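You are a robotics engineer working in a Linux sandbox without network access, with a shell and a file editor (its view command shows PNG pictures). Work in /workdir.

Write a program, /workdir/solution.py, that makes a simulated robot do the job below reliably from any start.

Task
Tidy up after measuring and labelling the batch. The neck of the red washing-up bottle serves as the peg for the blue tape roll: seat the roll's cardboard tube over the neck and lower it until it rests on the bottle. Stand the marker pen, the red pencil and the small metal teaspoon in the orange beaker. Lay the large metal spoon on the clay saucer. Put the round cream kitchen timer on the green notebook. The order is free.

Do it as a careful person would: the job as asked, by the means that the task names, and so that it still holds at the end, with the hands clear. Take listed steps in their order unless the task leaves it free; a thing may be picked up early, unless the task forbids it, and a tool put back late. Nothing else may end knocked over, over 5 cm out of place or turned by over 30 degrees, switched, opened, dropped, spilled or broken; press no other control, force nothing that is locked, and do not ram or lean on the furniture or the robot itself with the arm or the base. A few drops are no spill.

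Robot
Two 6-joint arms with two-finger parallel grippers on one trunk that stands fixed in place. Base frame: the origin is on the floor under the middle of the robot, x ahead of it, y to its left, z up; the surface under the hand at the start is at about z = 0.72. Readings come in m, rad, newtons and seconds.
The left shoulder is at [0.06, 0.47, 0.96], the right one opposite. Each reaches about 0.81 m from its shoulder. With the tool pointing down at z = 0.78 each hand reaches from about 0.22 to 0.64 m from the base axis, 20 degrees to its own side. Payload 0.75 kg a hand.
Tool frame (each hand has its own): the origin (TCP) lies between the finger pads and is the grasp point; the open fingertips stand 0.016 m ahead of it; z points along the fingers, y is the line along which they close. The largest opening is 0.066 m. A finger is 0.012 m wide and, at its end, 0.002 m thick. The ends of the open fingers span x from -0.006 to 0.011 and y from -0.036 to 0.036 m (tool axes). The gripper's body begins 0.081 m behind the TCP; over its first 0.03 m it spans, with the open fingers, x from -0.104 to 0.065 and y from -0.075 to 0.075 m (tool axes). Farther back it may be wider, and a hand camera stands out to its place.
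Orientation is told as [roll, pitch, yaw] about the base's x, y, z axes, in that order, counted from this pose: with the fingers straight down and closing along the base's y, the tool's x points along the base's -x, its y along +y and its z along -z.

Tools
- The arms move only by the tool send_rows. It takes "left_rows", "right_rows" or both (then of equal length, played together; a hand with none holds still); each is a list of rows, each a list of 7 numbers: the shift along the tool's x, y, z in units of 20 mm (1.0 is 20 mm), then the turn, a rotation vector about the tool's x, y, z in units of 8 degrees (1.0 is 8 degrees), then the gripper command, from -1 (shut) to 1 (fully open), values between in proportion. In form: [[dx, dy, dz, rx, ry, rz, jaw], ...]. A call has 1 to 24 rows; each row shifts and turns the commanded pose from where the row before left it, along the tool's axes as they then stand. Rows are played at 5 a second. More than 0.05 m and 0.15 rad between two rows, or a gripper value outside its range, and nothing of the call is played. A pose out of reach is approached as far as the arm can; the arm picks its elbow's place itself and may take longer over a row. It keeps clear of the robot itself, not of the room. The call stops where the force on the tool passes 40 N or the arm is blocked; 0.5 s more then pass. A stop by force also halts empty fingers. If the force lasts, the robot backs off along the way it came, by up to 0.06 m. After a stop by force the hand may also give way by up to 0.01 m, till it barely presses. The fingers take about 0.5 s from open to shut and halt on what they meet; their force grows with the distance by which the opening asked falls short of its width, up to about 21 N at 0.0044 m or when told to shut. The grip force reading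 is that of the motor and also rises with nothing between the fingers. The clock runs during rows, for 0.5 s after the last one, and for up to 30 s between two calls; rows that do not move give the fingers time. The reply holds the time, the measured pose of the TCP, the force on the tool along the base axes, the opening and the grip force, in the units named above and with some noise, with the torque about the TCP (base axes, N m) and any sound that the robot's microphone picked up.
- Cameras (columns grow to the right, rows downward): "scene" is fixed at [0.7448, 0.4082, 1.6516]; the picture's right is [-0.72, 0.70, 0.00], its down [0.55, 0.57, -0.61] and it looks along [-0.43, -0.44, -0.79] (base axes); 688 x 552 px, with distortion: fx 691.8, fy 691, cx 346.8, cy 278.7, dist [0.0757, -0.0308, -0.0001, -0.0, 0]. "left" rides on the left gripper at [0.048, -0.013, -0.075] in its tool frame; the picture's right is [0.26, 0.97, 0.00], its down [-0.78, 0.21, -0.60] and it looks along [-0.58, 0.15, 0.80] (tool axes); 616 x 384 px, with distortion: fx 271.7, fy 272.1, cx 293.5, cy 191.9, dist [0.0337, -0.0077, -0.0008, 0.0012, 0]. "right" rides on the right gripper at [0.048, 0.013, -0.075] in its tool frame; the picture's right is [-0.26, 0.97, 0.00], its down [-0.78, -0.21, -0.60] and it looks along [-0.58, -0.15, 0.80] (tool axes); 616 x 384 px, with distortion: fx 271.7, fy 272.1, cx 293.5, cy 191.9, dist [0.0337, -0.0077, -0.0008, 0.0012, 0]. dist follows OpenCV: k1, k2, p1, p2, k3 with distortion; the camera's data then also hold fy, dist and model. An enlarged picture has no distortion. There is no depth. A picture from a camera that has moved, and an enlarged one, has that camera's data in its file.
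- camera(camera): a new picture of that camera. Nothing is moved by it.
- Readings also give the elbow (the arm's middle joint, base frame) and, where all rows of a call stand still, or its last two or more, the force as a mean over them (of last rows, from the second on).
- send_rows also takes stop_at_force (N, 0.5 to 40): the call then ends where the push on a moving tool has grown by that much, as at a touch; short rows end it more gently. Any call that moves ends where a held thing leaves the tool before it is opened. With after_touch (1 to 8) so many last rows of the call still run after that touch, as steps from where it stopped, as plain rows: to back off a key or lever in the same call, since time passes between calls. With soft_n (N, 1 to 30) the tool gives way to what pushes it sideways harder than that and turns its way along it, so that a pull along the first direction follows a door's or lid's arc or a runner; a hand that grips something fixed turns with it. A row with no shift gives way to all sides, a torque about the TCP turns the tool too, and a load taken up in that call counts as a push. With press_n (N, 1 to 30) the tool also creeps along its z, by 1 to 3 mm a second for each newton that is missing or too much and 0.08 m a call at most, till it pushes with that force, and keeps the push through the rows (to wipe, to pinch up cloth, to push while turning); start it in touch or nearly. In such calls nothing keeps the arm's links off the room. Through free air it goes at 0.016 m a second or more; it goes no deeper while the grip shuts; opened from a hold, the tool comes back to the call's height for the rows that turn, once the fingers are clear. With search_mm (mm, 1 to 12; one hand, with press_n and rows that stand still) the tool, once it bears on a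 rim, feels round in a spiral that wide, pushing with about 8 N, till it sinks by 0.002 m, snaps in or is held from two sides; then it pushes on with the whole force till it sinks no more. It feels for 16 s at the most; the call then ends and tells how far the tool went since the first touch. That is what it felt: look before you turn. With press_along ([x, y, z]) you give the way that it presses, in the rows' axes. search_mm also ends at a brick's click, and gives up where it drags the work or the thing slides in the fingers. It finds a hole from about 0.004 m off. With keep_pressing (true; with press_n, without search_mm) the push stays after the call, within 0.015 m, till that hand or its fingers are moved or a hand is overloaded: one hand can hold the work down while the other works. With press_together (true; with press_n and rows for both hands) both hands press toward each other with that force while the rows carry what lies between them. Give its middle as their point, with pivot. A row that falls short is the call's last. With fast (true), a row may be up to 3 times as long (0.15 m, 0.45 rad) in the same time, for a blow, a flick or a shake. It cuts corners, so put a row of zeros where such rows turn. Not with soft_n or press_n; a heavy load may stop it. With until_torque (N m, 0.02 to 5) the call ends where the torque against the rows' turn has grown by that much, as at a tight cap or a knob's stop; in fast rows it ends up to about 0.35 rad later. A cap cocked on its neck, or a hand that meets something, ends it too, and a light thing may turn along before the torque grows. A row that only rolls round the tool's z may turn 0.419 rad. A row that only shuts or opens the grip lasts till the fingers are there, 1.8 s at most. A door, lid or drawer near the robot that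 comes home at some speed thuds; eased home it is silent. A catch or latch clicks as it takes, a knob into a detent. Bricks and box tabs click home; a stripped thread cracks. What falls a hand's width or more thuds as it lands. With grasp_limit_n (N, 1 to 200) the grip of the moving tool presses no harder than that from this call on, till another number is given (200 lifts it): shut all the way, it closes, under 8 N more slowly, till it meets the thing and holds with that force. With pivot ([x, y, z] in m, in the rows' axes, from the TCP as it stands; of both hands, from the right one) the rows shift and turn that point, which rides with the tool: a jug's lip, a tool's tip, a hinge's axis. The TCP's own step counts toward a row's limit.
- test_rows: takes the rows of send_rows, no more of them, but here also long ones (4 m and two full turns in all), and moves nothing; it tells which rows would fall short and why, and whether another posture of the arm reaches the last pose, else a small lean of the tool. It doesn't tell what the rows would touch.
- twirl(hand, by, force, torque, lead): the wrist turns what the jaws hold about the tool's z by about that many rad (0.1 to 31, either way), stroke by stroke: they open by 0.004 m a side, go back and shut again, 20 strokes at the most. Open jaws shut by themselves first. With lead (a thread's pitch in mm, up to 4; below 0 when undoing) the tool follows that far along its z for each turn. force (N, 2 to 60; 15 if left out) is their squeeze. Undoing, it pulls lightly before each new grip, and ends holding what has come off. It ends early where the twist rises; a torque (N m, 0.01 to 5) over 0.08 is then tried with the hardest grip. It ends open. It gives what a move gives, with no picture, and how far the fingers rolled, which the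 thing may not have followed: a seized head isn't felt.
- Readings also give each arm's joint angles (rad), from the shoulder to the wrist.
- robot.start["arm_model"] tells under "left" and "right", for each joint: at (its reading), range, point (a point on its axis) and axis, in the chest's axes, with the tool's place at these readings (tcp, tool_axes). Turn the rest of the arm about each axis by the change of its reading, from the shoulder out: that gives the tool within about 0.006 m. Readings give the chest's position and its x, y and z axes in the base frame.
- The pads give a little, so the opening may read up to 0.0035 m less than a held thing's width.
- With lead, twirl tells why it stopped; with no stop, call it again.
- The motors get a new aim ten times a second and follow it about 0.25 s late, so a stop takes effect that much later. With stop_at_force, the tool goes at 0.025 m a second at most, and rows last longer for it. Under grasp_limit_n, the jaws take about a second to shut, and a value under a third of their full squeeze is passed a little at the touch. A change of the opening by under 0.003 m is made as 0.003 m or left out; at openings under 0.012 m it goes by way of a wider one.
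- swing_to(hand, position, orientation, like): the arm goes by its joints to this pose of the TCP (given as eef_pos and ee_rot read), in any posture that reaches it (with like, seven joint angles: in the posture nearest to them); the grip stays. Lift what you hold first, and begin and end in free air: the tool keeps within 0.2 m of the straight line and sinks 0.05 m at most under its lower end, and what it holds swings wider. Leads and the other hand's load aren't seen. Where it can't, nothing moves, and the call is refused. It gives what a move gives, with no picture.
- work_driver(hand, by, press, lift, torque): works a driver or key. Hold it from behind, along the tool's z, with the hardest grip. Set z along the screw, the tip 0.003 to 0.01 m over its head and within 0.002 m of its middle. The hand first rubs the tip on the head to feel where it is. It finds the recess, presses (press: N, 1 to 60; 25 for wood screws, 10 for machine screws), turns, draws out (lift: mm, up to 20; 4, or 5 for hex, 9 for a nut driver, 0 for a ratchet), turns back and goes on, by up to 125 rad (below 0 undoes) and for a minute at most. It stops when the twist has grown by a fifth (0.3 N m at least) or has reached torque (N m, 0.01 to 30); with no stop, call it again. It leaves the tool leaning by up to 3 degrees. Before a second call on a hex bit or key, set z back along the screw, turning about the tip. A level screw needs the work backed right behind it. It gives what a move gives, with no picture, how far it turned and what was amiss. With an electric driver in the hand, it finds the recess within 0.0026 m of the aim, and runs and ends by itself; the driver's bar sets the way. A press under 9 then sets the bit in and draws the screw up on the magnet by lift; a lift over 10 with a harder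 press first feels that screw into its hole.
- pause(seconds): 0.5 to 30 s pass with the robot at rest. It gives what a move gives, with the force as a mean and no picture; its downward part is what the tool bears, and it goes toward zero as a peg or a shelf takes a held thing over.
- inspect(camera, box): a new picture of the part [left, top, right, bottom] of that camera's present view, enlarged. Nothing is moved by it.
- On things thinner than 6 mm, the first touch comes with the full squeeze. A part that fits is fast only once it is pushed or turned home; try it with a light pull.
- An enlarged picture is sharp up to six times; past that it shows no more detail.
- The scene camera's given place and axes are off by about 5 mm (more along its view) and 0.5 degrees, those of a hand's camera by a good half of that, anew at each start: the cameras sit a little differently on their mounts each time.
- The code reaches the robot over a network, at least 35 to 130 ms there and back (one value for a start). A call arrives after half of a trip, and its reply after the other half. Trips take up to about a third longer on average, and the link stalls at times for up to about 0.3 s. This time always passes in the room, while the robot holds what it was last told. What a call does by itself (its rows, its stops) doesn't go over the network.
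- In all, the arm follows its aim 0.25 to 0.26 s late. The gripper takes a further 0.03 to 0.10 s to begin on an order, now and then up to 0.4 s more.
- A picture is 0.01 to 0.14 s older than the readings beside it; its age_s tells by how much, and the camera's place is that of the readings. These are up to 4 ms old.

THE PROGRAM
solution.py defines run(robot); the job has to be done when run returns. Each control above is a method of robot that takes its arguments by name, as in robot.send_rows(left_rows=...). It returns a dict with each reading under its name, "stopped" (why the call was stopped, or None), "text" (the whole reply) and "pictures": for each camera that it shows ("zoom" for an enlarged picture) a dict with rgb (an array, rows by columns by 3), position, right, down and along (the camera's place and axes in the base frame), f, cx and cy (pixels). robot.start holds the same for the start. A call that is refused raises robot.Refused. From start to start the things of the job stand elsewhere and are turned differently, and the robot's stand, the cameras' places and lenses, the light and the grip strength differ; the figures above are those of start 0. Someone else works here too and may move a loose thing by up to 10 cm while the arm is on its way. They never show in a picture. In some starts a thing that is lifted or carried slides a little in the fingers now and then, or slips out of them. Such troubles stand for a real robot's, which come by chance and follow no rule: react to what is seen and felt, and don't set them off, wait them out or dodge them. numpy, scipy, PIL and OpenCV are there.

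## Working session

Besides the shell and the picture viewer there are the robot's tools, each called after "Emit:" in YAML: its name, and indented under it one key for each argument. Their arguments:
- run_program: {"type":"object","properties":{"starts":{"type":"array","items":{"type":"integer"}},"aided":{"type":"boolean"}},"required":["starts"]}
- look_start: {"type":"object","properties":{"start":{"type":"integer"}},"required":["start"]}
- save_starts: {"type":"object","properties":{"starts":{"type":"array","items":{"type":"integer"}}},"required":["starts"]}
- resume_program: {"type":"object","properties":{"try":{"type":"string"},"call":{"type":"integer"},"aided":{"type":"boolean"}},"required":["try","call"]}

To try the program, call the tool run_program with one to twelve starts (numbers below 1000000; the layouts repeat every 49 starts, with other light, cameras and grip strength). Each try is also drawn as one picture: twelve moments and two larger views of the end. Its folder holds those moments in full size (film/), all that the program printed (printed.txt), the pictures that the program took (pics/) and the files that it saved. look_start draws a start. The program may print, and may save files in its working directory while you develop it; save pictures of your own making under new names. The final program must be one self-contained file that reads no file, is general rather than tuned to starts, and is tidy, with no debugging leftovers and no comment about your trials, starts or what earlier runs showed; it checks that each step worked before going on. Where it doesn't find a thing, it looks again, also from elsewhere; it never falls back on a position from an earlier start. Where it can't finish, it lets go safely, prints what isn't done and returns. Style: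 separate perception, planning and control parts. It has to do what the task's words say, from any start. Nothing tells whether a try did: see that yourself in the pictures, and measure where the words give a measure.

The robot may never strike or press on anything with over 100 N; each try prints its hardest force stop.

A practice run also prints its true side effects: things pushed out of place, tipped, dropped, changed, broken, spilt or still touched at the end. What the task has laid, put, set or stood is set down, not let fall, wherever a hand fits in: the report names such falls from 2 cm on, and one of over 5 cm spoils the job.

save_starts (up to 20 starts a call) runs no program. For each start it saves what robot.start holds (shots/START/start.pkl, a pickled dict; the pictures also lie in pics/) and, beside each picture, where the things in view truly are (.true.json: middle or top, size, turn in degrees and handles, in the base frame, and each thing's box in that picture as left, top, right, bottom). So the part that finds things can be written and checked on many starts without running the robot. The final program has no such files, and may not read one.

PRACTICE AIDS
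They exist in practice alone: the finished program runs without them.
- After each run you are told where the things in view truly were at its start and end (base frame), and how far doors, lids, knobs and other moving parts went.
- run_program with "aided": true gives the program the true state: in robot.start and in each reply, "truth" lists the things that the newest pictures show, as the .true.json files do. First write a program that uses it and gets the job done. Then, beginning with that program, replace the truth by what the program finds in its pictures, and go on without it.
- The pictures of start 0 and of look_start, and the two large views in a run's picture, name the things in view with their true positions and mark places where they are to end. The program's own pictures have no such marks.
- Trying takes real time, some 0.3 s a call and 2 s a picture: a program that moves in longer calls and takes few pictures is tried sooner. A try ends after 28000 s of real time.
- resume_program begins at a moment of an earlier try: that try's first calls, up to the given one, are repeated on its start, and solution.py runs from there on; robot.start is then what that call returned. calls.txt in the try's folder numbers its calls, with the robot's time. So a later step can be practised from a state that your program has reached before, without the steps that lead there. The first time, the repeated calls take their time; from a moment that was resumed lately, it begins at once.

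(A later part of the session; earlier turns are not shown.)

```bash
cd /workdir && cat src/p0_head.py src/p2_view.py
```

```text
"""Tidy the table: tape roll on the bottle, pens and teaspoon in the beaker, spoon on the saucer, timer on the notebook."""
from contextlib import contextmanager
from copy import copy
from dataclasses import dataclass, field, replace
from itertools import product

import cv2
import numpy as np
from scipy.optimize import least_squares
from scipy.sparse.csgraph import dijkstra
from scipy.spatial.transform import Rotation

TABLE = 0.72
SIDES = ("left", "right")
EX, EY, UP = np.eye(3)
DOWN = np.diag([-1.0, 1.0, -1.0])


class Trouble(Exception):
    """A step did not work out; the job looks again and retries."""


class Impasse(Trouble):
    """A chore cannot be done as things stand; the job goes on with the others first."""


@contextmanager
def tolerated(kind=Trouble):
    """Tell of such a trouble and go on."""
    try:
        yield
    except kind as trouble:
        print(trouble)


# ======================================================================================
# Geometry
# ======================================================================================

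def turn(axis, angle):
    """Rotation matrices about the x (0), y (1) or z (2) axis for any array of angles."""
    angle = np.asarray(angle, float)
    i, j = (axis + 1) % 3, (axis + 2) % 3
    R = np.zeros(angle.shape + (3, 3))
    R[..., axis, axis] = 1
    R[..., i, i] = R[..., j, j] = np.cos(angle)
    R[..., j, i] = np.sin(angle)
    R[..., i, j] = -np.sin(angle)
    return R


def from_rotvec(v):
    return Rotation.from_rotvec(v).as_matrix()


def to_rotvec(R):
    return Rotation.from_matrix(R).as_rotvec()


def wrap(angle):
    return (angle + np.pi) % (2 * np.pi) - np.pi


def norm(v):
    return np.linalg.norm(v, axis=-1)


def unit(v):
    return v / np.maximum(norm(v), 1e-12)[..., None]


def bearing(v):
    return np.arctan2(v[..., 1], v[..., 0])


def pose(R, p):
    """Homogeneous 4 x 4 poses from rotations and positions (broadcast)."""
    R, p = np.asarray(R, float), np.asarray(p, float)
    T = np.zeros(np.broadcast_shapes(R.shape[:-2], p.shape[:-1]) + (4, 4))
    T[..., :3, :3], T[..., :3, 3], T[..., 3, 3] = R, p, 1
    return T


def shift(p):
    return pose(np.eye(3), p)


def inverse(T):
    Rt = np.swapaxes(T[..., :3, :3], -1, -2)
    return pose(Rt, -(Rt @ T[..., :3, 3:])[..., 0])


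def apply(T, points):
    """Points (n, 3) carried by poses (..., 4, 4), giving (..., n, 3)."""
    return points @ np.swapaxes(T[..., :3, :3], -1, -2) + T[..., None, :3, 3]


def nudged(T, twist):
    """The pose turned about its own origin and shifted, both along the base axes."""
    return pose(from_rotvec(twist[:3]) @ T[:3, :3], T[:3, 3] + twist[3:])


def twist_between(A, B):
    """The twist that nudges pose A into pose B."""
    spin = to_rotvec(B[..., :3, :3] @ np.swapaxes(A[..., :3, :3], -1, -2))
    return np.concatenate([spin, B[..., :3, 3] - A[..., :3, 3]], -1)


def tool_axes(heading, lean, spin=0.0):
    """Tool axes that lean from straight down toward a heading, spun about the fingers."""
    return turn(2, heading) @ turn(1, -np.asarray(lean, float)) @ DOWN @ turn(2, spin)


def combinations(*values):
    """Every combination of the given values, as one flat array for each of them."""
    return [g.ravel() for g in np.meshgrid(*values, indexing="ij")]


def level_vector(length, angle):
    return np.stack(np.broadcast_arrays(length * np.cos(angle), length * np.sin(angle), 0.0), -1)


def circle(count):
    return level_vector(1.0, np.linspace(0, 2 * np.pi, count, endpoint=False))


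def prism(at, low, high, radius, hole=0.0, half=(0.0, 0.0), yaw=0.0, skin=0.0):
    """An upright solid: a rectangle grown by a radius, hollow out to the radius of its hole, with a skin all round."""
    return [at[0], at[1], yaw, half[0], half[1], radius, hole or -1.0, skin, low, high]


def as_prisms(balls):
    return [prism((x, y), z, z, 0.0, skin=radius) for x, y, z, radius in balls]


def shrunk(prisms, by):
    return [[*solid[:7], solid[7] - by, *solid[8:]] for solid in prisms]


def carried(T, balls):
    """Balls (x, y, z, radius) carried by poses (..., 4, 4)."""
    centres = apply(T, balls[:, :3])
    return np.concatenate([centres, np.broadcast_to(balls[:, 3:], centres.shape[:-1] + (1,))], -1)


def distance_to(prisms, points):
    """Signed distance from points (..., 3) to the nearest prism, up to 0.12 m."""
    nearest = np.full(points.shape[:-1], 0.12, np.float32)
    x, y, z = (np.ascontiguousarray(points[..., k], np.float32) for k in range(3))
    first, last = np.array([[v.min(initial=9), v.max(initial=-9)] for v in (x, y, z)]).T
    for px, py, yaw, half_x, half_y, radius, hole, skin, low, high in np.float32(prisms):
        beside = np.maximum(first - [px, py, high], [px, py, low] - last) - skin
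        if max(beside[:2].max() - radius - half_x - half_y, beside[2]) > 0.12:
            continue
        dx, dy = x - px, y - py
        if half_x or half_y:
            c, s = np.cos(yaw), np.sin(yaw)
            dx, dy = np.maximum(np.abs(c * dx + s * dy) - half_x, 0), np.maximum(np.abs(c * dy - s * dx) - half_y, 0)
        out = np.sqrt(dx * dx + dy * dy)
        side, up = np.maximum(out - radius, hole - out), np.maximum(low - z, z - high)
        outside = np.sqrt(np.maximum(side, 0) ** 2 + np.maximum(up, 0) ** 2)
        np.minimum(nearest, outside + np.minimum(np.maximum(side, up), 0) - skin, out=nearest)
    return nearest


def corners_of(prisms):
    """Points round the top and bottom edges of prisms."""
    points, ring = [], circle(24)
    for x, y, yaw, half_x, half_y, radius, _, skin, low, high in prisms:
        edge = (ring * (radius + skin) + np.sign(ring + 1e-9) * [half_x, half_y, 0]) @ turn(2, yaw).T
        points += [edge + [x, y, low - skin], edge + [x, y, high + skin]]
    return np.vstack(points)


def placed(prisms, T):
    """Prisms given in a thing's own frame, with the thing at pose T."""
    prisms = np.array(prisms, float)
    centres = apply(T, np.c_[prisms[:, :2], prisms[:, 8:].mean(1)])
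    prisms[:, 8:] += (centres[:, 2] - prisms[:, 8:].mean(1))[:, None]
    prisms[:, :2], prisms[:, 2] = centres[:, :2], prisms[:, 2] + bearing(T[:3, 0])
    return prisms.tolist()


# ======================================================================================
# Perception: cameras
# ======================================================================================

def told_pose(picture):
    """A camera's pose as its picture reports it."""
    axes = np.array([picture["right"], picture["down"], picture["along"]], float).T
    return pose(Rotation.from_matrix(axes).as_matrix(), picture["position"])


def meet_plane(T, rays, z):
    """Where rays, given in the frame of a camera with pose T, meet a level plane."""
    d = rays @ T[:3, :3].T
    return T[:3, 3] + d * ((z - T[2, 3]) / np.minimum(d[..., 2], -1e-3))[..., None]


class View:
    """A picture with its lens, the best known pose of its camera and how far out (cm) each pixel sees."""

    TONES = np.int16(1000 * np.log(np.arange(256) + 12))
    any_colour = False      # whether an edge counts whatever colours meet at it

    def __init__(self, picture, T):
        self.rgb, self.T = picture["rgb"], T
        self.focal = np.array([picture["f"], picture.get("fy", picture["f"])])
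        self.centre = np.array([picture["cx"], picture["cy"]])
        self.lens = np.array(picture.get("dist", np.zeros(5)), float)
        self.size = np.array(self.rgb.shape[1::-1])
        self.tones = cv2.GaussianBlur(self.TONES[self.rgb], (0, 0), 0.7)
        self.range = ((self.rgb[..., 0] > 0) | ("dist" in picture)) * np.uint8(255)

    @property
    def eye(self):
        return self.T[:3, 3]

    def project(self, points):
        """Pixels of points in the base frame; what is behind or far beside the camera lands outside."""
        x, y, z = np.float32(self.T[:3, :3].T) @ (np.float32(points).reshape(-1, 3) - np.float32(self.eye)).T
        ahead = z > 0.3 * np.sqrt(x * x + y * y)
        z[~ahead] = 1
        x, y = x / z, y / z
        if self.lens.any():
            k1, k2, p1, p2 = self.lens[:4].tolist()
            r2 = np.minimum(x * x + y * y, 3)
            gain = 1 + r2 * (k1 + k2 * r2) + 2 * p1 * y + 2 * p2 * x
            x, y = x * gain + p2 * r2, y * gain + p1 * r2
        pixels = np.stack([v * float(f) + float(c) for v, f, c in zip((x, y), self.focal, self.centre)], -1)
        pixels[~ahead] = -1e3
        return pixels.reshape(points.shape[:-1] + (2,))

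    def rays(self, pixels):
        """Unit directions in the base frame through pixels (n, 2)."""
        flat = cv2.undistortPoints(((pixels - self.centre) / self.focal)[:, None], np.eye(3), self.lens)[:, 0]
        return unit(np.c_[flat, np.ones(len(flat))]) @ self.T[:3, :3].T

    def hide(self, balls):
        """Mask what these balls (x, y, z, radius) cover."""
        offset = balls[:, :3] - self.eye
        apart = norm(offset) > balls[:, 3] + 0.01
        spread = np.arcsin(balls[apart, 3] / norm(offset[apart])) + 4 / self.focal[0]
        columns, rows = np.meshgrid(*(np.arange(2, n, 4) for n in self.size))
        rays = np.float32(self.rays(np.c_[columns.ravel(), rows.ravel()]))
        free = np.ones(len(rays), np.uint8)
        for direction, limit in zip(np.float32(unit(offset[apart])), np.float32(np.cos(spread))):
            free &= rays @ direction < limit
        self.range *= cv2.resize(free.reshape(rows.shape), tuple(self.size), interpolation=cv2.INTER_NEAREST)

    def cover(self, points):
        """The pixels within the outline of a convex solid, given by its outer points."""
        pixels, cover = self.project(points), np.zeros(self.range.shape, np.uint8)
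        if (pixels[:, 0] > -999).all():
            cv2.fillConvexPoly(cover, cv2.convexHull(np.int32(pixels)), 1)
        return cover

    def blocked_by(self, solids):
        """This view without what lies in or behind some solids."""
        view = copy(self)
        view.range = self.range.copy()
        for points in solids:
            cover = self.cover(points)
            left, top, width, height = cv2.boundingRect(cover)
            part = np.s_[top:top + height, left:left + width]
            nearest = np.uint8(100 * norm(points[:, :2] - self.eye[:2]).min())
            np.minimum(view.range[part], nearest, out=view.range[part], where=cover[part] > 0)
        return view

    def colour_blind(self):
        view = copy(self)
        view.any_colour = True
        return view

    def since(self, earlier):
        """This scene view less an earlier one, so that only what has changed has edges."""
        view, scale, size = self.colour_blind(), self.focal / earlier.focal, tuple(self.size)
        warp = np.c_[np.diag(scale), self.centre - earlier.centre * scale]
        view.tones = self.tones - cv2.warpAffine(earlier.tones, warp, size)
        view.range = self.range * (cv2.warpAffine(earlier.range, warp, size, flags=cv2.INTER_NEAREST) > 0)
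        return view

    def sample(self, image, points):
        """An image of this view read at points (..., 3), and whether each point can be seen."""
        shape = points.shape[:-1]
        pixels = self.project(points).reshape(-1, 2)
        padded = np.pad(pixels, ((0, -len(pixels) % 1024), (0, 0))).reshape(-1, 1024, 2)
        values = cv2.remap(image, padded, None, cv2.INTER_LINEAR, borderMode=cv2.BORDER_REPLICATE)
        limit = cv2.remap(self.range, padded, None, cv2.INTER_NEAREST).ravel()[:len(pixels)].reshape(shape)
        values = values.reshape((-1,) + image.shape[2:])[:len(pixels)]
        out = np.hypot(points[..., 0] - float(self.eye[0]), points[..., 1] - float(self.eye[1]))
        return values.reshape(shape + image.shape[2:]), 100 * out < limit

    def tones_at(self, points):
        """The logarithms of red, green and blue at points, and whether each point can be seen."""
        tones, seen = self.sample(self.tones, points)
        return tones * np.float32(0.001), seen

    def sees(self, points):
        return self.sample(self.range, points)[1]


def stitched(pictures):
    """One picture from overlapping enlarged parts of a camera's view, brought to one scale and one exposure."""
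    focal = pictures[0]["f"]
    scales = [focal / p["f"] for p in pictures]
    centres = [np.multiply([p["cx"], p["cy"]], s) for p, s in zip(pictures, scales)]
    centre = np.max(centres, axis=0)
    size = np.max([centre - c + np.multiply(p["rgb"].shape[1::-1], s) for p, c, s in zip(pictures, centres, scales)], 0)
    canvas = np.zeros((int(size[1]), int(size[0]), 3), np.float32)
    for picture, own_centre, scale in zip(pictures, centres, scales):
        part = cv2.warpAffine(np.maximum(picture["rgb"], 1), np.c_[np.eye(2) * scale, centre - own_centre],
                              canvas.shape[1::-1], np.zeros(canvas.shape, np.uint8), cv2.INTER_LINEAR, cv2.BORDER_TRANSPARENT)
        covered = part[..., 0] > 0
        shared = covered & (canvas[..., 0] > 0)
        gain = canvas[shared].mean(0) / part[shared].mean(0) if shared.sum() > 500 else 1.0
        canvas[covered] = part[covered] * gain
    canvas *= 255 / max(np.percentile(canvas[::8, ::8], 99.9), 255)
    return dict(pictures[0], rgb=np.uint8(np.ceil(np.minimum(canvas, 255, out=canvas), out=canvas)), cx=centre[0], cy=centre[1])


def raster(low, high, step, z=TABLE):
    """Points (rows, columns, 3) on a level plane."""
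    x, y = np.meshgrid(*(np.arange(a, b, step) for a, b in zip(low, high)), indexing="ij")
    return np.dstack([x, y, np.full(x.shape, z)])


def blur(image, seen, sigma):
    """Gaussian mean over the pixels that are seen."""
    mask = seen.astype(np.float32)
    share = np.maximum(cv2.GaussianBlur(mask, (0, 0), sigma), 1e-3)
    if image.ndim == 3:
        mask, share = mask[..., None], share[..., None]
    return cv2.GaussianBlur(image.astype(np.float32) * mask, (0, 0), sigma) / share


def changes(view, earlier, points):
    """At which points a scene view differs from an earlier one by more than a soft shadow, and which of them both show."""
    feet = meet_plane(view.T, apply(inverse(view.T), points), TABLE)[:, :2]
    low = feet.min(0) - 0.012
    plane = raster(low, feet.max(0) + 0.012, 0.001)
    now, then = (cv2.GaussianBlur(tones, (0, 0), 1) - cv2.GaussianBlur(tones, (0, 0), 3)
                 for tones in (each.tones_at(plane)[0] for each in (view, earlier)))
    apart, together = (cv2.GaussianBlur(power.sum(2), (0, 0), 2) for power in ((now - then) ** 2, now ** 2 + then ** 2))
    return (apart > 0.45 * together + 0.002)[tuple(np.int32((feet - low) / 0.001).T)], view.sees(points) & earlier.sees(points)


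# ======================================================================================
# Perception: where the hands truly are
# ======================================================================================

class GrainMap:
    """The table's wood grain as the scene camera sees it. Hand pictures are matched against it."""

    HALF, STEP = 16, 0.001

    def __init__(self, view):
        self.camera = view.T.copy()
        self.points = raster((0.14, -0.7), (0.84, 0.5), self.STEP)
        colour, seen = view.sample(view.rgb, self.points)
        self.seen = seen & (self.points[..., 0] > 0.19) & self.woody(colour)
        self.grain = self.texture(colour, self.seen)
        self.rays = apply(inverse(self.camera), self.points)

    @staticmethod
    def woody(colour):
        colour = colour.astype(np.float32)
        wood = (colour.max(2) > 45) & (colour[..., 0] >= colour[..., 1] - 8) & (colour[..., 0] > colour[..., 2] + 3)
        return cv2.erode(wood.astype(np.uint8), np.ones((3, 3), np.uint8)) > 0

    @staticmethod
    def texture(colour, seen):
        level = np.log(colour[..., 1].astype(np.float32) + colour[..., 2] + 20)
        detail = blur(level, seen, 1.0) - blur(level, seen, 3.5)
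        return (detail / np.sqrt(blur(detail ** 2, seen, 6) + 1e-5) * seen).astype(np.float32)

    def match(self, view, scene, reach):
        """Rays of the hand's camera and of the scene camera to patches of grain that both show."""
        points = meet_plane(scene, self.rays, TABLE)
        colour, seen = view.sample(view.rgb, points)
        height = view.eye[2] - TABLE
        seen &= self.woody(colour) & (norm(points[..., :2] - view.eye[:2]) < max(2.0 * height, 0.25))
        grain, half, span = self.texture(colour, seen), self.HALF, self.HALF + reach
        usable = cv2.blur((seen & self.seen).astype(np.float32), (2 * half, 2 * half)) > 0.72
        spots = np.argwhere(usable[span:-span:8, span:-span:8]) * 8 + span
        own, other = [], []
        for i, j in spots[::len(spots) // 500 + 1]:
            fit = cv2.matchTemplate(self.grain[i - span:i + span + 1, j - span:j + span + 1],
                                    grain[i - half:i + half + 1, j - half:j + half + 1], cv2.TM_CCOEFF_NORMED)
            a, b = np.unravel_index(fit.argmax(), fit.shape)
            if fit[a, b] > 0.45 and 0 < min(a, b) and max(a, b) < 2 * reach:
                peak = [a - reach + summit(fit[a - 1:a + 2, b]), b - reach + summit(fit[a, b - 1:b + 2]), 0]
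                own.append(points[i, j])
                other.append(self.points[i, j] + np.multiply(peak, self.STEP))
        return (apply(inverse(view.T), np.reshape(own, (-1, 3))), apply(inverse(self.camera), np.reshape(other, (-1, 3))))

    def leave_out(self, points):
        """Do not match where a thing with these outer points covers the table."""
        cells = (meet_plane(self.camera, apply(inverse(self.camera), points), TABLE) - self.points[0, 0]) / self.STEP
        cover = cv2.fillConvexPoly(np.zeros(self.seen.shape, np.uint8), cv2.convexHull(np.ascontiguousarray(cells[:, [1, 0]], np.int32)), 1)
        self.seen &= cv2.dilate(cover, np.ones((9, 9), np.uint8)) == 0
        self.grain *= self.seen

    def register(self, view, scene, doubt, least):
        """Matched rays, if the least number agree on one pose of the hand's camera. Doubt is its error in m."""
        view, start, twist, doubt = copy(view), view.T, np.zeros(6), max(doubt, 0.004)
        spread = np.r_[[doubt * 2.5] * 3, [doubt * 0.6] * 3]
        chance = np.random.default_rng(0)
        for reach in [r for r in (40, 24) if doubt > r / 4000] + [12, 5, 4]:
            own, other = self.match(view, scene, reach)
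            if len(own) < 12:
                return None
            goal = meet_plane(scene, other, TABLE)

            def misses(x):
                return (meet_plane(nudged(start, x), own, TABLE) - goal)[:, :2] / 0.0005

            if reach > 10:
                miss = misses(twist)
                slope = np.stack([misses(twist + d) - miss for d in np.diag(spread) * 0.01], -1) * 100
                picks = chance.integers(len(own), size=(300, 3))
                A = slope[picks].reshape(-1, 6, 6)
                At = np.swapaxes(A, 1, 2)
                steps = -np.linalg.solve(At @ A + np.eye(6), At @ miss[picks].reshape(-1, 6, 1))[..., 0]
                agree = (norm(miss + np.einsum("nij,kj->kni", slope, steps)) < 5).sum(1)
                twist = twist + steps[agree.argmax()] * spread
            twist = least_squares(lambda x: np.r_[misses(x).ravel(), x / spread], twist,
                                  x_scale=spread, loss="cauchy", f_scale=2).x
            view.T = nudged(start, twist)
        good = np.flatnonzero(norm(misses(twist)) < 2)
        if len(good) < max(least, 0.35 * len(own)):
            return None
        good = good[::max(5, len(good) // 60)]
        return own[good], other[good]


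def summit(three):
    """Offset of the top of the parabola through three samples."""
    bend = three[0] + three[2] - 2 * three[1]
    return (three[0] - three[2]) / (2 * bend) if bend < -1e-9 else 0.0


class Calibration:
    """Fits the errors of both arms and of the scene camera to all matched hand pictures at once."""

    SCENE_SPREAD = np.r_[[0.006] * 3, [0.005] * 3]
    ARM_SPREAD = np.r_[0.018, 0.008, 0.008, 0.05, 0.03, 0.045, [0.0035] * 3, [0.005] * 2, [0.0015] * 2,
                       [0.004] * 4, [0.004] * 3, [0.0035] * 3]
    LOOSE = np.r_[[0.0015] * 3, [0.0004] * 3]
    MATCH_NOISE = 0.0007

    def __init__(self, scene, shoulders, mounts):
        self.told_scene, self.shoulders, self.mounts = scene, shoulders, mounts
        self.spread = np.r_[self.SCENE_SPREAD, self.ARM_SPREAD, self.ARM_SPREAD]
        self.errors = np.zeros(len(self.spread))
        self.covariance = np.diag(self.spread ** 2)
        self.sightings = []

    def columns(self, side):
        return 6 + SIDES.index(side) * Kinematics.ERROR_COUNT + np.arange(Kinematics.ERROR_COUNT)

    @property
    def scene(self):
        return nudged(self.told_scene, self.errors[:6])

    def model(self, side):
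        return Kinematics(self.shoulders[side], self.errors[self.columns(side)])

    def camera(self, side, q, change=0.0):
        if side == "scene":
            return self.scene
        model = Kinematics(self.shoulders[side], self.errors[self.columns(side)] + change)
        return model.forward(q) @ nudged(self.mounts[side], model.mount)

    def camera_slope(self, side, q):
        """How the pose of a hand's camera moves (n, 6) with each error of its arm, for postures (n, 6)."""
        T = self.camera(side, q)
        moved = [self.camera(side, q, d) for d in 1e-5 * np.eye(Kinematics.ERROR_COUNT)]
        return np.stack([twist_between(T, M) for M in moved], -1) / 1e-5

    def doubt(self, side, q):
        """How far (m) a hand's camera may be from where it is thought to be, for one posture or many."""
        slope = np.zeros(q.shape[:-1] + (6, len(self.errors)))
        slope[..., self.columns(side)] = self.camera_slope(side, q)
        reach = self.camera(side, q)[..., :3, 3] - self.scene[:3, 3]
        slope[..., 2, 2] = slope[..., 3, 3] = slope[..., 4, 4] = -1
        slope[..., 3, 2], slope[..., 4, 2] = reach[..., 1], -reach[..., 0]
        variance = np.einsum("...ij,jk,...ik->...i", slope, self.covariance, slope)
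        return np.sqrt(variance @ np.r_[[0.25 ** 2] * 3, [1.0] * 3])

    def add(self, side, q, own, other):
        self.sightings.append((side, q, own, other))
        for trusted in (1, 1, 0, 0):
            self.improve(trusted)

    def improve(self, trusted=0):
        """One Gauss-Newton step. Each picture may be slightly off on its own, and stray ones count less."""
        normal, gradient = np.diag(self.spread ** -2.0), self.errors / self.spread ** 2
        for side in SIDES:
            mine = [s for s in self.sightings if s[0] == side]
            if not mine:
                continue
            q = np.array([s[1] for s in mine])
            for n, (T, slope, (_, _, own, other)) in enumerate(zip(self.camera(side, q), self.camera_slope(side, q), mine)):
                here, by_hand = self.footprint(T, own)
                there, by_scene = self.footprint(self.scene, other)
                J = np.zeros((len(here), len(self.errors)))
                J[:, :6], J[:, self.columns(side)] = -by_scene, by_hand @ slope
                loose = by_hand * self.LOOSE
                weight = np.linalg.inv(self.MATCH_NOISE ** 2 * np.eye(len(here)) + loose @ loose.T)
                if n < len(mine) - trusted:
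                    weight /= max(1.0, norm(loose.T @ weight @ (here - there)) / 4) ** 2
                normal += J.T @ weight @ J
                gradient += J.T @ weight @ (here - there)
        self.covariance = np.linalg.inv(normal)
        self.errors = self.errors - self.covariance @ gradient

    @staticmethod
    def footprint(T, rays):
        """Where rays meet the table (flat x, y pairs), and how that moves with the camera's pose."""
        at = [meet_plane(nudged(T, d), rays, TABLE)[:, :2].ravel() for d in np.vstack([np.zeros(6), 1e-6 * np.eye(6)])]
        return at[0], (np.array(at[1:]) - at[0]).T / 1e-6
```

```bash
cd /workdir && cat src/p3_find.py
```

```text
# ======================================================================================
# Perception: what the things look like
# ======================================================================================

BEAKER_FLOOR, BEAKER_RIM = 0.004, 0.115


def colour(*ways):
    """One or two sets of weights on log red, green and blue, either of which rises by about 1.5 onto a thing."""
    return np.array([ways[0], ways[-1]], float)


BLUE, GREEN, RED, ORANGE = colour([-1.5, 0, 1.5]), colour([-4, 4, 0]), colour([2.5, -2.5, 0]), colour([4, -1, -3])
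PALE, BRIGHT, DARK = colour([-2.5, 0, 3.3]), colour([-0.7, 0, 3.3]), colour([-2.3, 0, 0])
METAL, CLAY, DUSTY = colour([-2.5, 0, 0], [-2, 0, 3]), colour([7, -7, 0], [2.5, 0, 0]), colour([-5, 8, 0])


def edges(at, tangent, tint, front=0.0, back=0.0, radius=0.0, span=0.0, slack=0.0):
    """Edge elements (n, 8, 3). Each shows while its front faces the eye and its back does not. With a radius it is
    the side of a rod, which a span flattens. Slack is how far the real edge may be from it."""
    sizes = np.multiply.outer(radius, EX) + np.multiply.outer(slack, EY)
    return np.stack(np.broadcast_arrays(at, tangent, *tint, front, back, span, sizes), 1).astype(np.float32)


def border(at, face, outward, tint, crease=False, slack=0.0):
    """The border of a face: a marking on it, or a crease that shows only against what lies behind."""
    return edges(at, np.cross(face, outward), tint, face, outward * crease, slack=slack)


def rim(z, radius, tint, count=24, crease=False, slack=0.0):
    """A circle on an upward face."""
    return border(circle(count) * radius + UP * z, UP, circle(count), tint, crease, slack)


def band(z, radius, tint, toward, count=16, crease=False, slack=0.0):
    """A circle round an upright wall, where the colour ends toward the top (1) or the bottom (-1)."""
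    return border(circle(count) * radius + UP * z, circle(count), UP * toward, tint, crease, slack)


def flanks(z, radius, tint, span=0.0, slack=0.0):
    """Both sides of an upright body, which may be wider along x."""
    return np.vstack([edges(np.outer(z, UP), UP * way, tint, radius=radius, span=np.multiply.outer(span, EX), slack=slack)
                      for way in (1, -1)])


def laid(elements, height):
    """Edges of an upright body after it is laid along the x axis at a height."""
    elements[:, [0, 1, 4, 5, 6]] = elements[:, [0, 1, 4, 5, 6]] @ turn(1, np.pi / 2).T
    elements[:, 0, 2] += height
    return elements


def spot(at, inner, outer, tint, count=8):
    """A patch of colour, told from a ring round it."""
    return edges(at + circle(count) * (inner + outer) / 2, np.cross(UP, circle(count)), tint, slack=(outer - inner) / 2)


@dataclass(eq=False)
class Shape:
    """A thing in its own frame: origin on the table under its middle, x along its length."""

    outline: np.ndarray     # all its edges
    core: np.ndarray        # a few edges that look alike at every turn about the hub
    solids: list            # prisms that hold it
    hub: float = 0.0
    turns: float = 0.0      # the angle after which it looks the same again; 0 if it is round
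    balls: np.ndarray = None
    region: tuple = ((0.19, -0.68), (0.78, 0.48))

    @property
    def thin(self):
        return self.turns > np.pi

    @property
    def height(self):
        return max(solid[-1] for solid in self.solids)

    @property
    def width(self):
        return norm(corners_of(self.solids)[:, :2]).max()


def spoon_shape(scale):
    x, z, half = np.array([[-88, -75, -60, -40, -20, 0, 15, 28],
                           [2, 1.5, 3, 6, 10, 13.5, 16, 16.5],
                           [5.5, 5.7, 5.3, 4.6, 3.8, 3, 2.7, 2.9]]) * 0.001 * scale
    along = np.linspace(x[0], x[-1], 16)
    spine, width = np.c_[along, 0 * along, np.interp(along, x, z)], np.interp(along, x, half)
    ring, size = circle(24)[np.r_[:11, 14:24]], np.array([0.0298, 0.0195, 0]) * scale
    bowl, across = np.array([0.0647, 0, 0.012]) * scale, np.cross(UP, unit(ring * size[[1, 0, 2]]))
    outline = [edges(spine, EX * way, METAL, radius=0.001, span=np.outer(width - 0.001, EY), slack=slack)
               for way in (1, -1) for slack in (0, 0.004)]
    outline += [edges(bowl + ring * size, across, METAL, UP), edges(bowl + ring * size, across, DARK, UP, slack=0.006)]
    outline += [edges(np.outer(np.linspace(-0.002, 0.002, 5), EY) + [-0.0945 * scale, 0, 0.002], -EY, METAL, slack=slack)
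                for slack in (0, 0.002, 0.004)]
    balls = np.vstack([np.c_[spine, width], np.c_[bowl + ring[::2] * (size - [0.005, 0.005, 0]), [0.005] * 11],
                       np.r_[bowl - UP * 0.006 * scale, 0.006 * scale]])
    solids = [prism((-0.03 * scale, 0), 0, 0.017 * scale, 0.006 * scale, half=(0.06 * scale, 0)),
              prism(bowl, 0, 0.014 * scale, 0.02 * scale, half=(0.01 * scale, 0))]
    return Shape(np.vstack(outline), spot(bowl, 0.017 * scale, 0.034 * scale, METAL, 12), solids, bowl[0], 2 * np.pi, balls)


def stick_shape(half_length, radius, outline, hub, tint):
    along = np.linspace(radius - half_length, half_length - radius, 20)
    balls = np.c_[along, 0 * along, 0 * along + radius, 0 * along + radius]
    return Shape(laid(np.vstack(outline), radius), spot([hub, 0, radius], 0, radius + 0.008, tint),
                 [prism((0, 0), 0, 2 * radius, radius, half=(half_length - radius, 0))], hub, 2 * np.pi, balls)


def marker_shape():
    ends = [part for z, way in ((-0.0675, -1), (0.0675, 1)) for part in (
        band(z, 0.008, DARK, way, 8, crease=True), border(circle(8) * 0.008 + UP * z, UP * way, circle(8), DARK, crease=True))]
    return stick_shape(0.0675, 0.009, [
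        flanks(np.linspace(-0.055, 0.014, 10), 0.0087, PALE), flanks(np.r_[-0.064, np.linspace(0.022, 0.062, 7)], 0.0093, DARK),
        band(0.0185, 0.009, DARK, -1, 12), band(-0.06, 0.009, DARK, 1, 12), *ends], 0.043, DARK)


def pencil_shape():
    return stick_shape(0.086, 0.00375, [
        flanks(np.linspace(-0.06, 0.069, 16), 0.00375, RED), band(-0.063, 0.0035, RED, -1, 8), band(0.0725, 0.0035, RED, 1, 8),
        flanks(np.linspace(-0.084, -0.079, 3), 0.0035, colour(PALE[0], RED[0])), band(-0.077, 0.0035, RED, 1, 8)], 0.005, RED)


def bottle_shape():
    z = np.array([10, 25, 105, 115, 125, 135, 145, 160, 175, 188]) * 0.001
    wide = np.array([39, 39, 39, 39, 39, 37, 34, 27, 20, 15]) * 0.001
    deep = np.array([25, 25, 25, 25, 25, 23, 21, 18.5, 16.5, 14]) * 0.001
    outline = [flanks(z, deep, RED, wide - deep, slack=0.002), flanks([0.197, 0.2, 0.204, 0.208], 0.015, PALE),
               band(0.195, 0.015, PALE, -1), rim(0.21, 0.015, PALE, 16, crease=True)]
    solids = [prism((0, 0), 0, top, deep[k], half=(wide[k] - deep[k], 0)) for k, top in enumerate(z[5:], 4)]
    solids += [prism((0, 0), 0, 0.21, 0.0155), prism((0, 0), 0, 0.225, 0.01)]
    core = [flanks(z[2:], (wide + deep)[2:] / 2, RED, slack=0.012), flanks([0.2, 0.207], 0.015, PALE, slack=0.008)]
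    return Shape(np.vstack(outline), np.vstack(core), solids, turns=np.pi)


def notebook_shape():
    half, along = np.array([0.0745, 0.105, 0]), np.linspace(-0.9, 0.9, 12)[:, None]
    sides = [border((out + along * np.cross(UP, out)) * half + UP * 0.013, UP, out, GREEN, slack=slack)
             for out in (EX, EY, -EX, -EY) for slack in (0.003, 0.012)]
    return Shape(np.vstack(sides), spot(UP * 0.013, 0.066, 0.135, GREEN, 24), [prism((0, 0), 0, 0.013, 0.003, half=half)], turns=np.pi)


def round_shape(outline, solids, **more):
    outline = np.vstack(outline)
    return Shape(outline, outline[::2], solids, **more)


def all_shapes():
    """The things, in the order in which they are looked for: large and plain ones first."""
    wall, lit, deep = np.linspace(0.01, 0.105, 10), colour(ORANGE[0], -DARK[0]), colour(ORANGE[0], 1.5 * DARK[0])
    return {
        "bottle": bottle_shape(),
        "vinegar": round_shape(
            [band(0.178, 0.093, BLUE, -1, 48, slack=0.006), band(0.247, 0.093, BLUE, 1, 48, slack=0.006),
             rim(0.39, 0.026, PALE, crease=True, slack=0.004), flanks([0.365, 0.375, 0.385], 0.026, PALE, slack=0.004)],
            [prism((0, 0), 0, 0.33, 0.096), prism((0, 0), 0, 0.36, 0.07), prism((0, 0), 0, 0.39, 0.03)],
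            region=((0.64, -0.46), (0.86, -0.11))),
        "basin": round_shape(
            [rim(0.105, 0.16, BLUE * 2, 64, slack=0.008), rim(0.105, 0.13, PALE, 32, slack=0.045)],
            [prism((0, 0), 0, 0.11, 0.165), prism((0, 0), 0, 0.15, 0.12)], region=((0.6, -0.74), (0.82, -0.4))),
        "beaker": round_shape(
            [rim(0.115, 0.044, lit, 32, crease=True), flanks(wall, 0.0355 + 0.074 * wall, lit),
             band(0, 0.0355, lit, -1, crease=True), rim(0.115, 0.0415, deep, 24)],
            [prism((0, 0), 0, 0.06, 0.04, hole=0.033), prism((0, 0), 0.06, 0.115, 0.044, hole=0.039)]),
        "timer": round_shape(
            [edges(circle(40) * 0.024 + UP * 0.053, np.cross(UP, circle(40)), BRIGHT, back=circle(40), radius=0.006),
             spot(UP * 0.06, 0.015, 0.042, BRIGHT, 16), flanks([0.01, 0.02, 0.03, 0.04, 0.045, 0.05], 0.0305, colour(BRIGHT[0], DARK[0])),
             band(0.0358, 0.031, DARK, 1, 16)],
            [prism((0, 0), 0, 0.06, 0.031)],
            balls=np.vstack([np.c_[circle(8) * 0.016 + UP * z, [0.015] * 8] for z in (0.015, 0.045)])),
        "tape": round_shape(
            [rim(0.025, 0.056, BLUE, 32, crease=True), rim(0.025, 0.041, -BLUE, 32), flanks([0.006, 0.019], 0.056, BLUE),
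             band(0, 0.056, BLUE, -1, 32, crease=True)],
            [prism((0, 0), 0, 0.025, 0.056, hole=0.038)],
            balls=np.vstack([np.c_[circle(24) * 0.047 + UP * z, [0.009] * 24] for z in (0.007, 0.018)])),
        "saucer": round_shape(
            [rim(0.026, 0.075, CLAY, 48), rim(0.026, 0.075, CLAY, 24, slack=0.012), rim(0.006, 0.06, DUSTY, 24, crease=True)],
            [prism((0, 0), 0, 0.028, 0.075, hole=0.062)]),
        "notebook": notebook_shape(),
        "marker": marker_shape(),
        "pencil": pencil_shape(),
        "spoon": spoon_shape(1.0),
        "teaspoon": spoon_shape(0.741)}


# ======================================================================================
# Perception: finding things
# ======================================================================================

CHANCE_FIT, CLEAR_FIT = 0.3, 0.72
RELUCTANCE = 2.0        # evidence that it takes to believe in a shift of 1 m


def astride(view, elements, poses, gap):
    """For each pose and edge, a point just inside and one just outside of it, and whether it faces the view."""
    at, tangent, _, _, front, back, span, sizes = np.moveaxis(elements, 1, 0)
    poses = np.float32(poses)
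    sight = np.float32(apply(inverse(poses), view.eye[None])) - at
    across = np.cross(tangent, sight)
    distance = np.sqrt(np.einsum("kni,kni->kn", across, across)) + np.float32(1e-6)
    across /= distance[..., None]
    radius = sizes[:, 0] + np.abs(along_each(across, span))
    shows = (along_each(sight, front) >= 0) & (along_each(sight, back) <= 0) & (distance > 1.3 * radius)
    radius /= np.sqrt(np.maximum(1 - (radius / distance) ** 2, 0.4))
    gap = np.maximum(np.maximum(sizes[:, 1], np.float32(gap)), distance * np.float32(1.2 / view.focal[0]))
    offsets = np.stack([np.where(radius > 0, np.maximum(radius - gap, 0), -gap), radius + gap])
    return apply(poses, at + across * offsets[..., None]), shows


def contrasts(view, elements, poses, gap):
    """For each pose and edge, how clearly (-1 to 1) the view shows that edge, and whether it could."""
    points, shows = astride(view, elements, poses, gap)
    tones, seen = view.tones_at(points)
    step = tones[0] - tones[1]
    rise = 2.5 * (norm(step) - 0.1) if view.any_colour else np.maximum(*(along_each(step, elements[:, k]) for k in (2, 3)))
    return np.tanh(rise), shows & seen[0] & seen[1]


def along_each(vectors, directions):
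    return np.einsum("kni,ni->kn", vectors, directions)


def evidence(views, elements, poses, gap):
    """How much better than by chance the views show the edges at each pose, and how much of them they could show.
    A view counts by its sharpness at that place."""
    total, shown = np.zeros((2, len(poses)))
    middles = apply(poses, np.float64(elements[:, 0].mean(0, keepdims=True)))[:, 0]
    extent = norm(np.ptp(elements[:, 0], axis=0)) / 2
    for view in views:
        pixel = norm(middles - view.eye) / view.focal[0]
        beside = np.abs(view.project(middles) - view.size / 2) - view.size / 2
        inside = np.flatnonzero(beside.max(1) < 1.5 * extent / pixel)
        for part in np.array_split(inside, len(inside) // 1500 + 1) if len(inside) else ():
            clear, seen = contrasts(view, elements, poses[part], gap)
            weight = 1.3 / (1 + (pixel[part] / max(0.001, 0.012 * extent)) ** 2)
            total[part] += weight * ((clear - CHANCE_FIT) * seen).mean(1)
            shown[part] += weight * seen.mean(1)
    return total, shown


@dataclass
class Sighting:
    T: np.ndarray
    evidence: float
    shown: float

    @property
    def fit(self):
        """Mean clearness of the edges that could be seen; it is low where few could."""
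        return self.evidence / max(self.shown, 0.35) + CHANCE_FIT


def judge(shape, views, T):
    return Sighting(T, *(part[0] for part in evidence(views, shape.outline, T[None], 0.002)))


def displacement(shape, A, B):
    """How far the ends of a thing are apart between poses, on average."""
    ends = np.array([EX, -EX, EY, -EY])[:2 if shape.turns else 4] * shape.width
    return norm(apply(A, ends) - apply(B, ends)).mean(-1)


def polish(shape, views, T, moves, size=0.003):
    """Climb to the best fitting pose near T. Moves (n, 6) are the ways in which it may change, each about 1 m long."""
    steps = np.array([np.zeros(len(moves)), *np.eye(len(moves)), *-np.eye(len(moves)),
                      *np.random.default_rng(0).normal(0, 0.8, (8 * len(moves), len(moves)))]) @ moves
    start = T
    for scale in size * 0.5 ** np.arange(int(np.log2(size / 0.0003)) + 1):
        for _ in range(6):
            poses = T @ pose(from_rotvec(steps[:, :3] * scale), steps[:, 3:] * scale)
            total, shown = evidence(views, shape.outline, poses, max(scale, 0.0012))
            best = np.argmax(total - RELUCTANCE * displacement(shape, poses, start))
            T = poses[best]
            if best == 0:
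                break
    return Sighting(T, total[best], shown[best])


def level_moves(shape, T):
    """Shifts over the table and, unless it is round, turns about the vertical, in the axes of a thing at pose T."""
    x, y, z = T[:3, :3]
    return np.array([np.r_[0 * x, x], np.r_[0 * y, y], np.r_[z / shape.width, 0 * z]])[:3 if shape.turns else 2]


def best_of(values, count):
    return np.argsort(-values)[:count]


def likeliest(shape, views, poses, count=4):
    """A few distinct poses, out of many, that fit the views best."""
    if len(poses) > 3000:
        poses = poses[best_of(evidence(views, shape.outline[::3], poses, 0.004)[0], 2000)]
    poses, found = poses[best_of(evidence(views, shape.outline, poses, 0.003)[0], 2000)], []
    while len(poses) and len(found) < count:
        found.append(poses[0])
        marks = apply(poses, np.outer([-1, 1], EX if shape.turns else UP) * 0.05)
        poses = poses[norm(marks - marks[0]).max(1) > 0.012]
    return found


def level_poses(shape, views, spots):
    """Poses worth trying for a thing that stands or lies as usual, with its hub on one of the spots."""
    spots = spots[best_of(evidence(views, shape.core, shift(spots - EX * shape.hub), 0.004)[0], 600)]
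    yaws = np.arange(0, shape.turns + 1e-6, 0.06)
    return (pose(turn(2, yaws), spots[:, None]) @ shift(-EX * shape.hub)).reshape(-1, 4, 4)


def strongest(sightings):
    return max(sightings, key=lambda sighting: sighting.evidence)


def search(shape, leading, views, spots):
    """The best sighting of a thing on a level. The leading views propose and all views judge."""
    if not len(spots):
        return Sighting(np.eye(4), 0.0, 0.0)
    starts = likeliest(shape, leading, level_poses(shape, leading, spots))
    best = strongest(polish(shape, views, T, level_moves(shape, T)) for T in starts)
    if shape.thin:
        T = best.T @ pose(turn(2, np.pi), 2 * shape.hub * EX)
        return strongest([best, polish(shape, views, T, level_moves(shape, T))])
    return best


def search_in_hand(shape, views, tool, hold):
    """The hold of a thing that may have slid or swung between the pads. It takes clear evidence to change it."""
    pads = shift([0.0025, 0, 0.012])
    axes, centre = hold[:3, :3], (inverse(hold) @ pads)[:3, 3]
    moves = np.vstack([np.c_[np.zeros((3, 3)), axes * [[1], [0.5], [1]]], np.r_[axes[1], np.cross(centre, axes[1])] / (2 * shape.width)])
    best = polish(shape, views, tool @ hold, moves, 0.0015)
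    if best.fit < CLEAR_FIT:
        swing, across, along = combinations(np.arange(-0.72, 0.73, 0.03), np.arange(-0.006, 0.007, 0.003), np.arange(-0.018, 0.019, 0.003))
        lengthwise = unit(hold[:3, 0] * [1, 0, 1]) if shape.turns else EX
        slides = np.outer(along, lengthwise) + np.outer(across, np.cross(EY, lengthwise))
        poses = tool @ pads @ pose(turn(1, swing), np.zeros(3)) @ shift(slides) @ inverse(pads) @ hold
        other = strongest(polish(shape, views, T, moves) for T in likeliest(shape, views, poses, 3))
        best = other if other.fit > best.fit + 0.2 else best
    return inverse(tool) @ best.T if best.fit > CLEAR_FIT else hold
```

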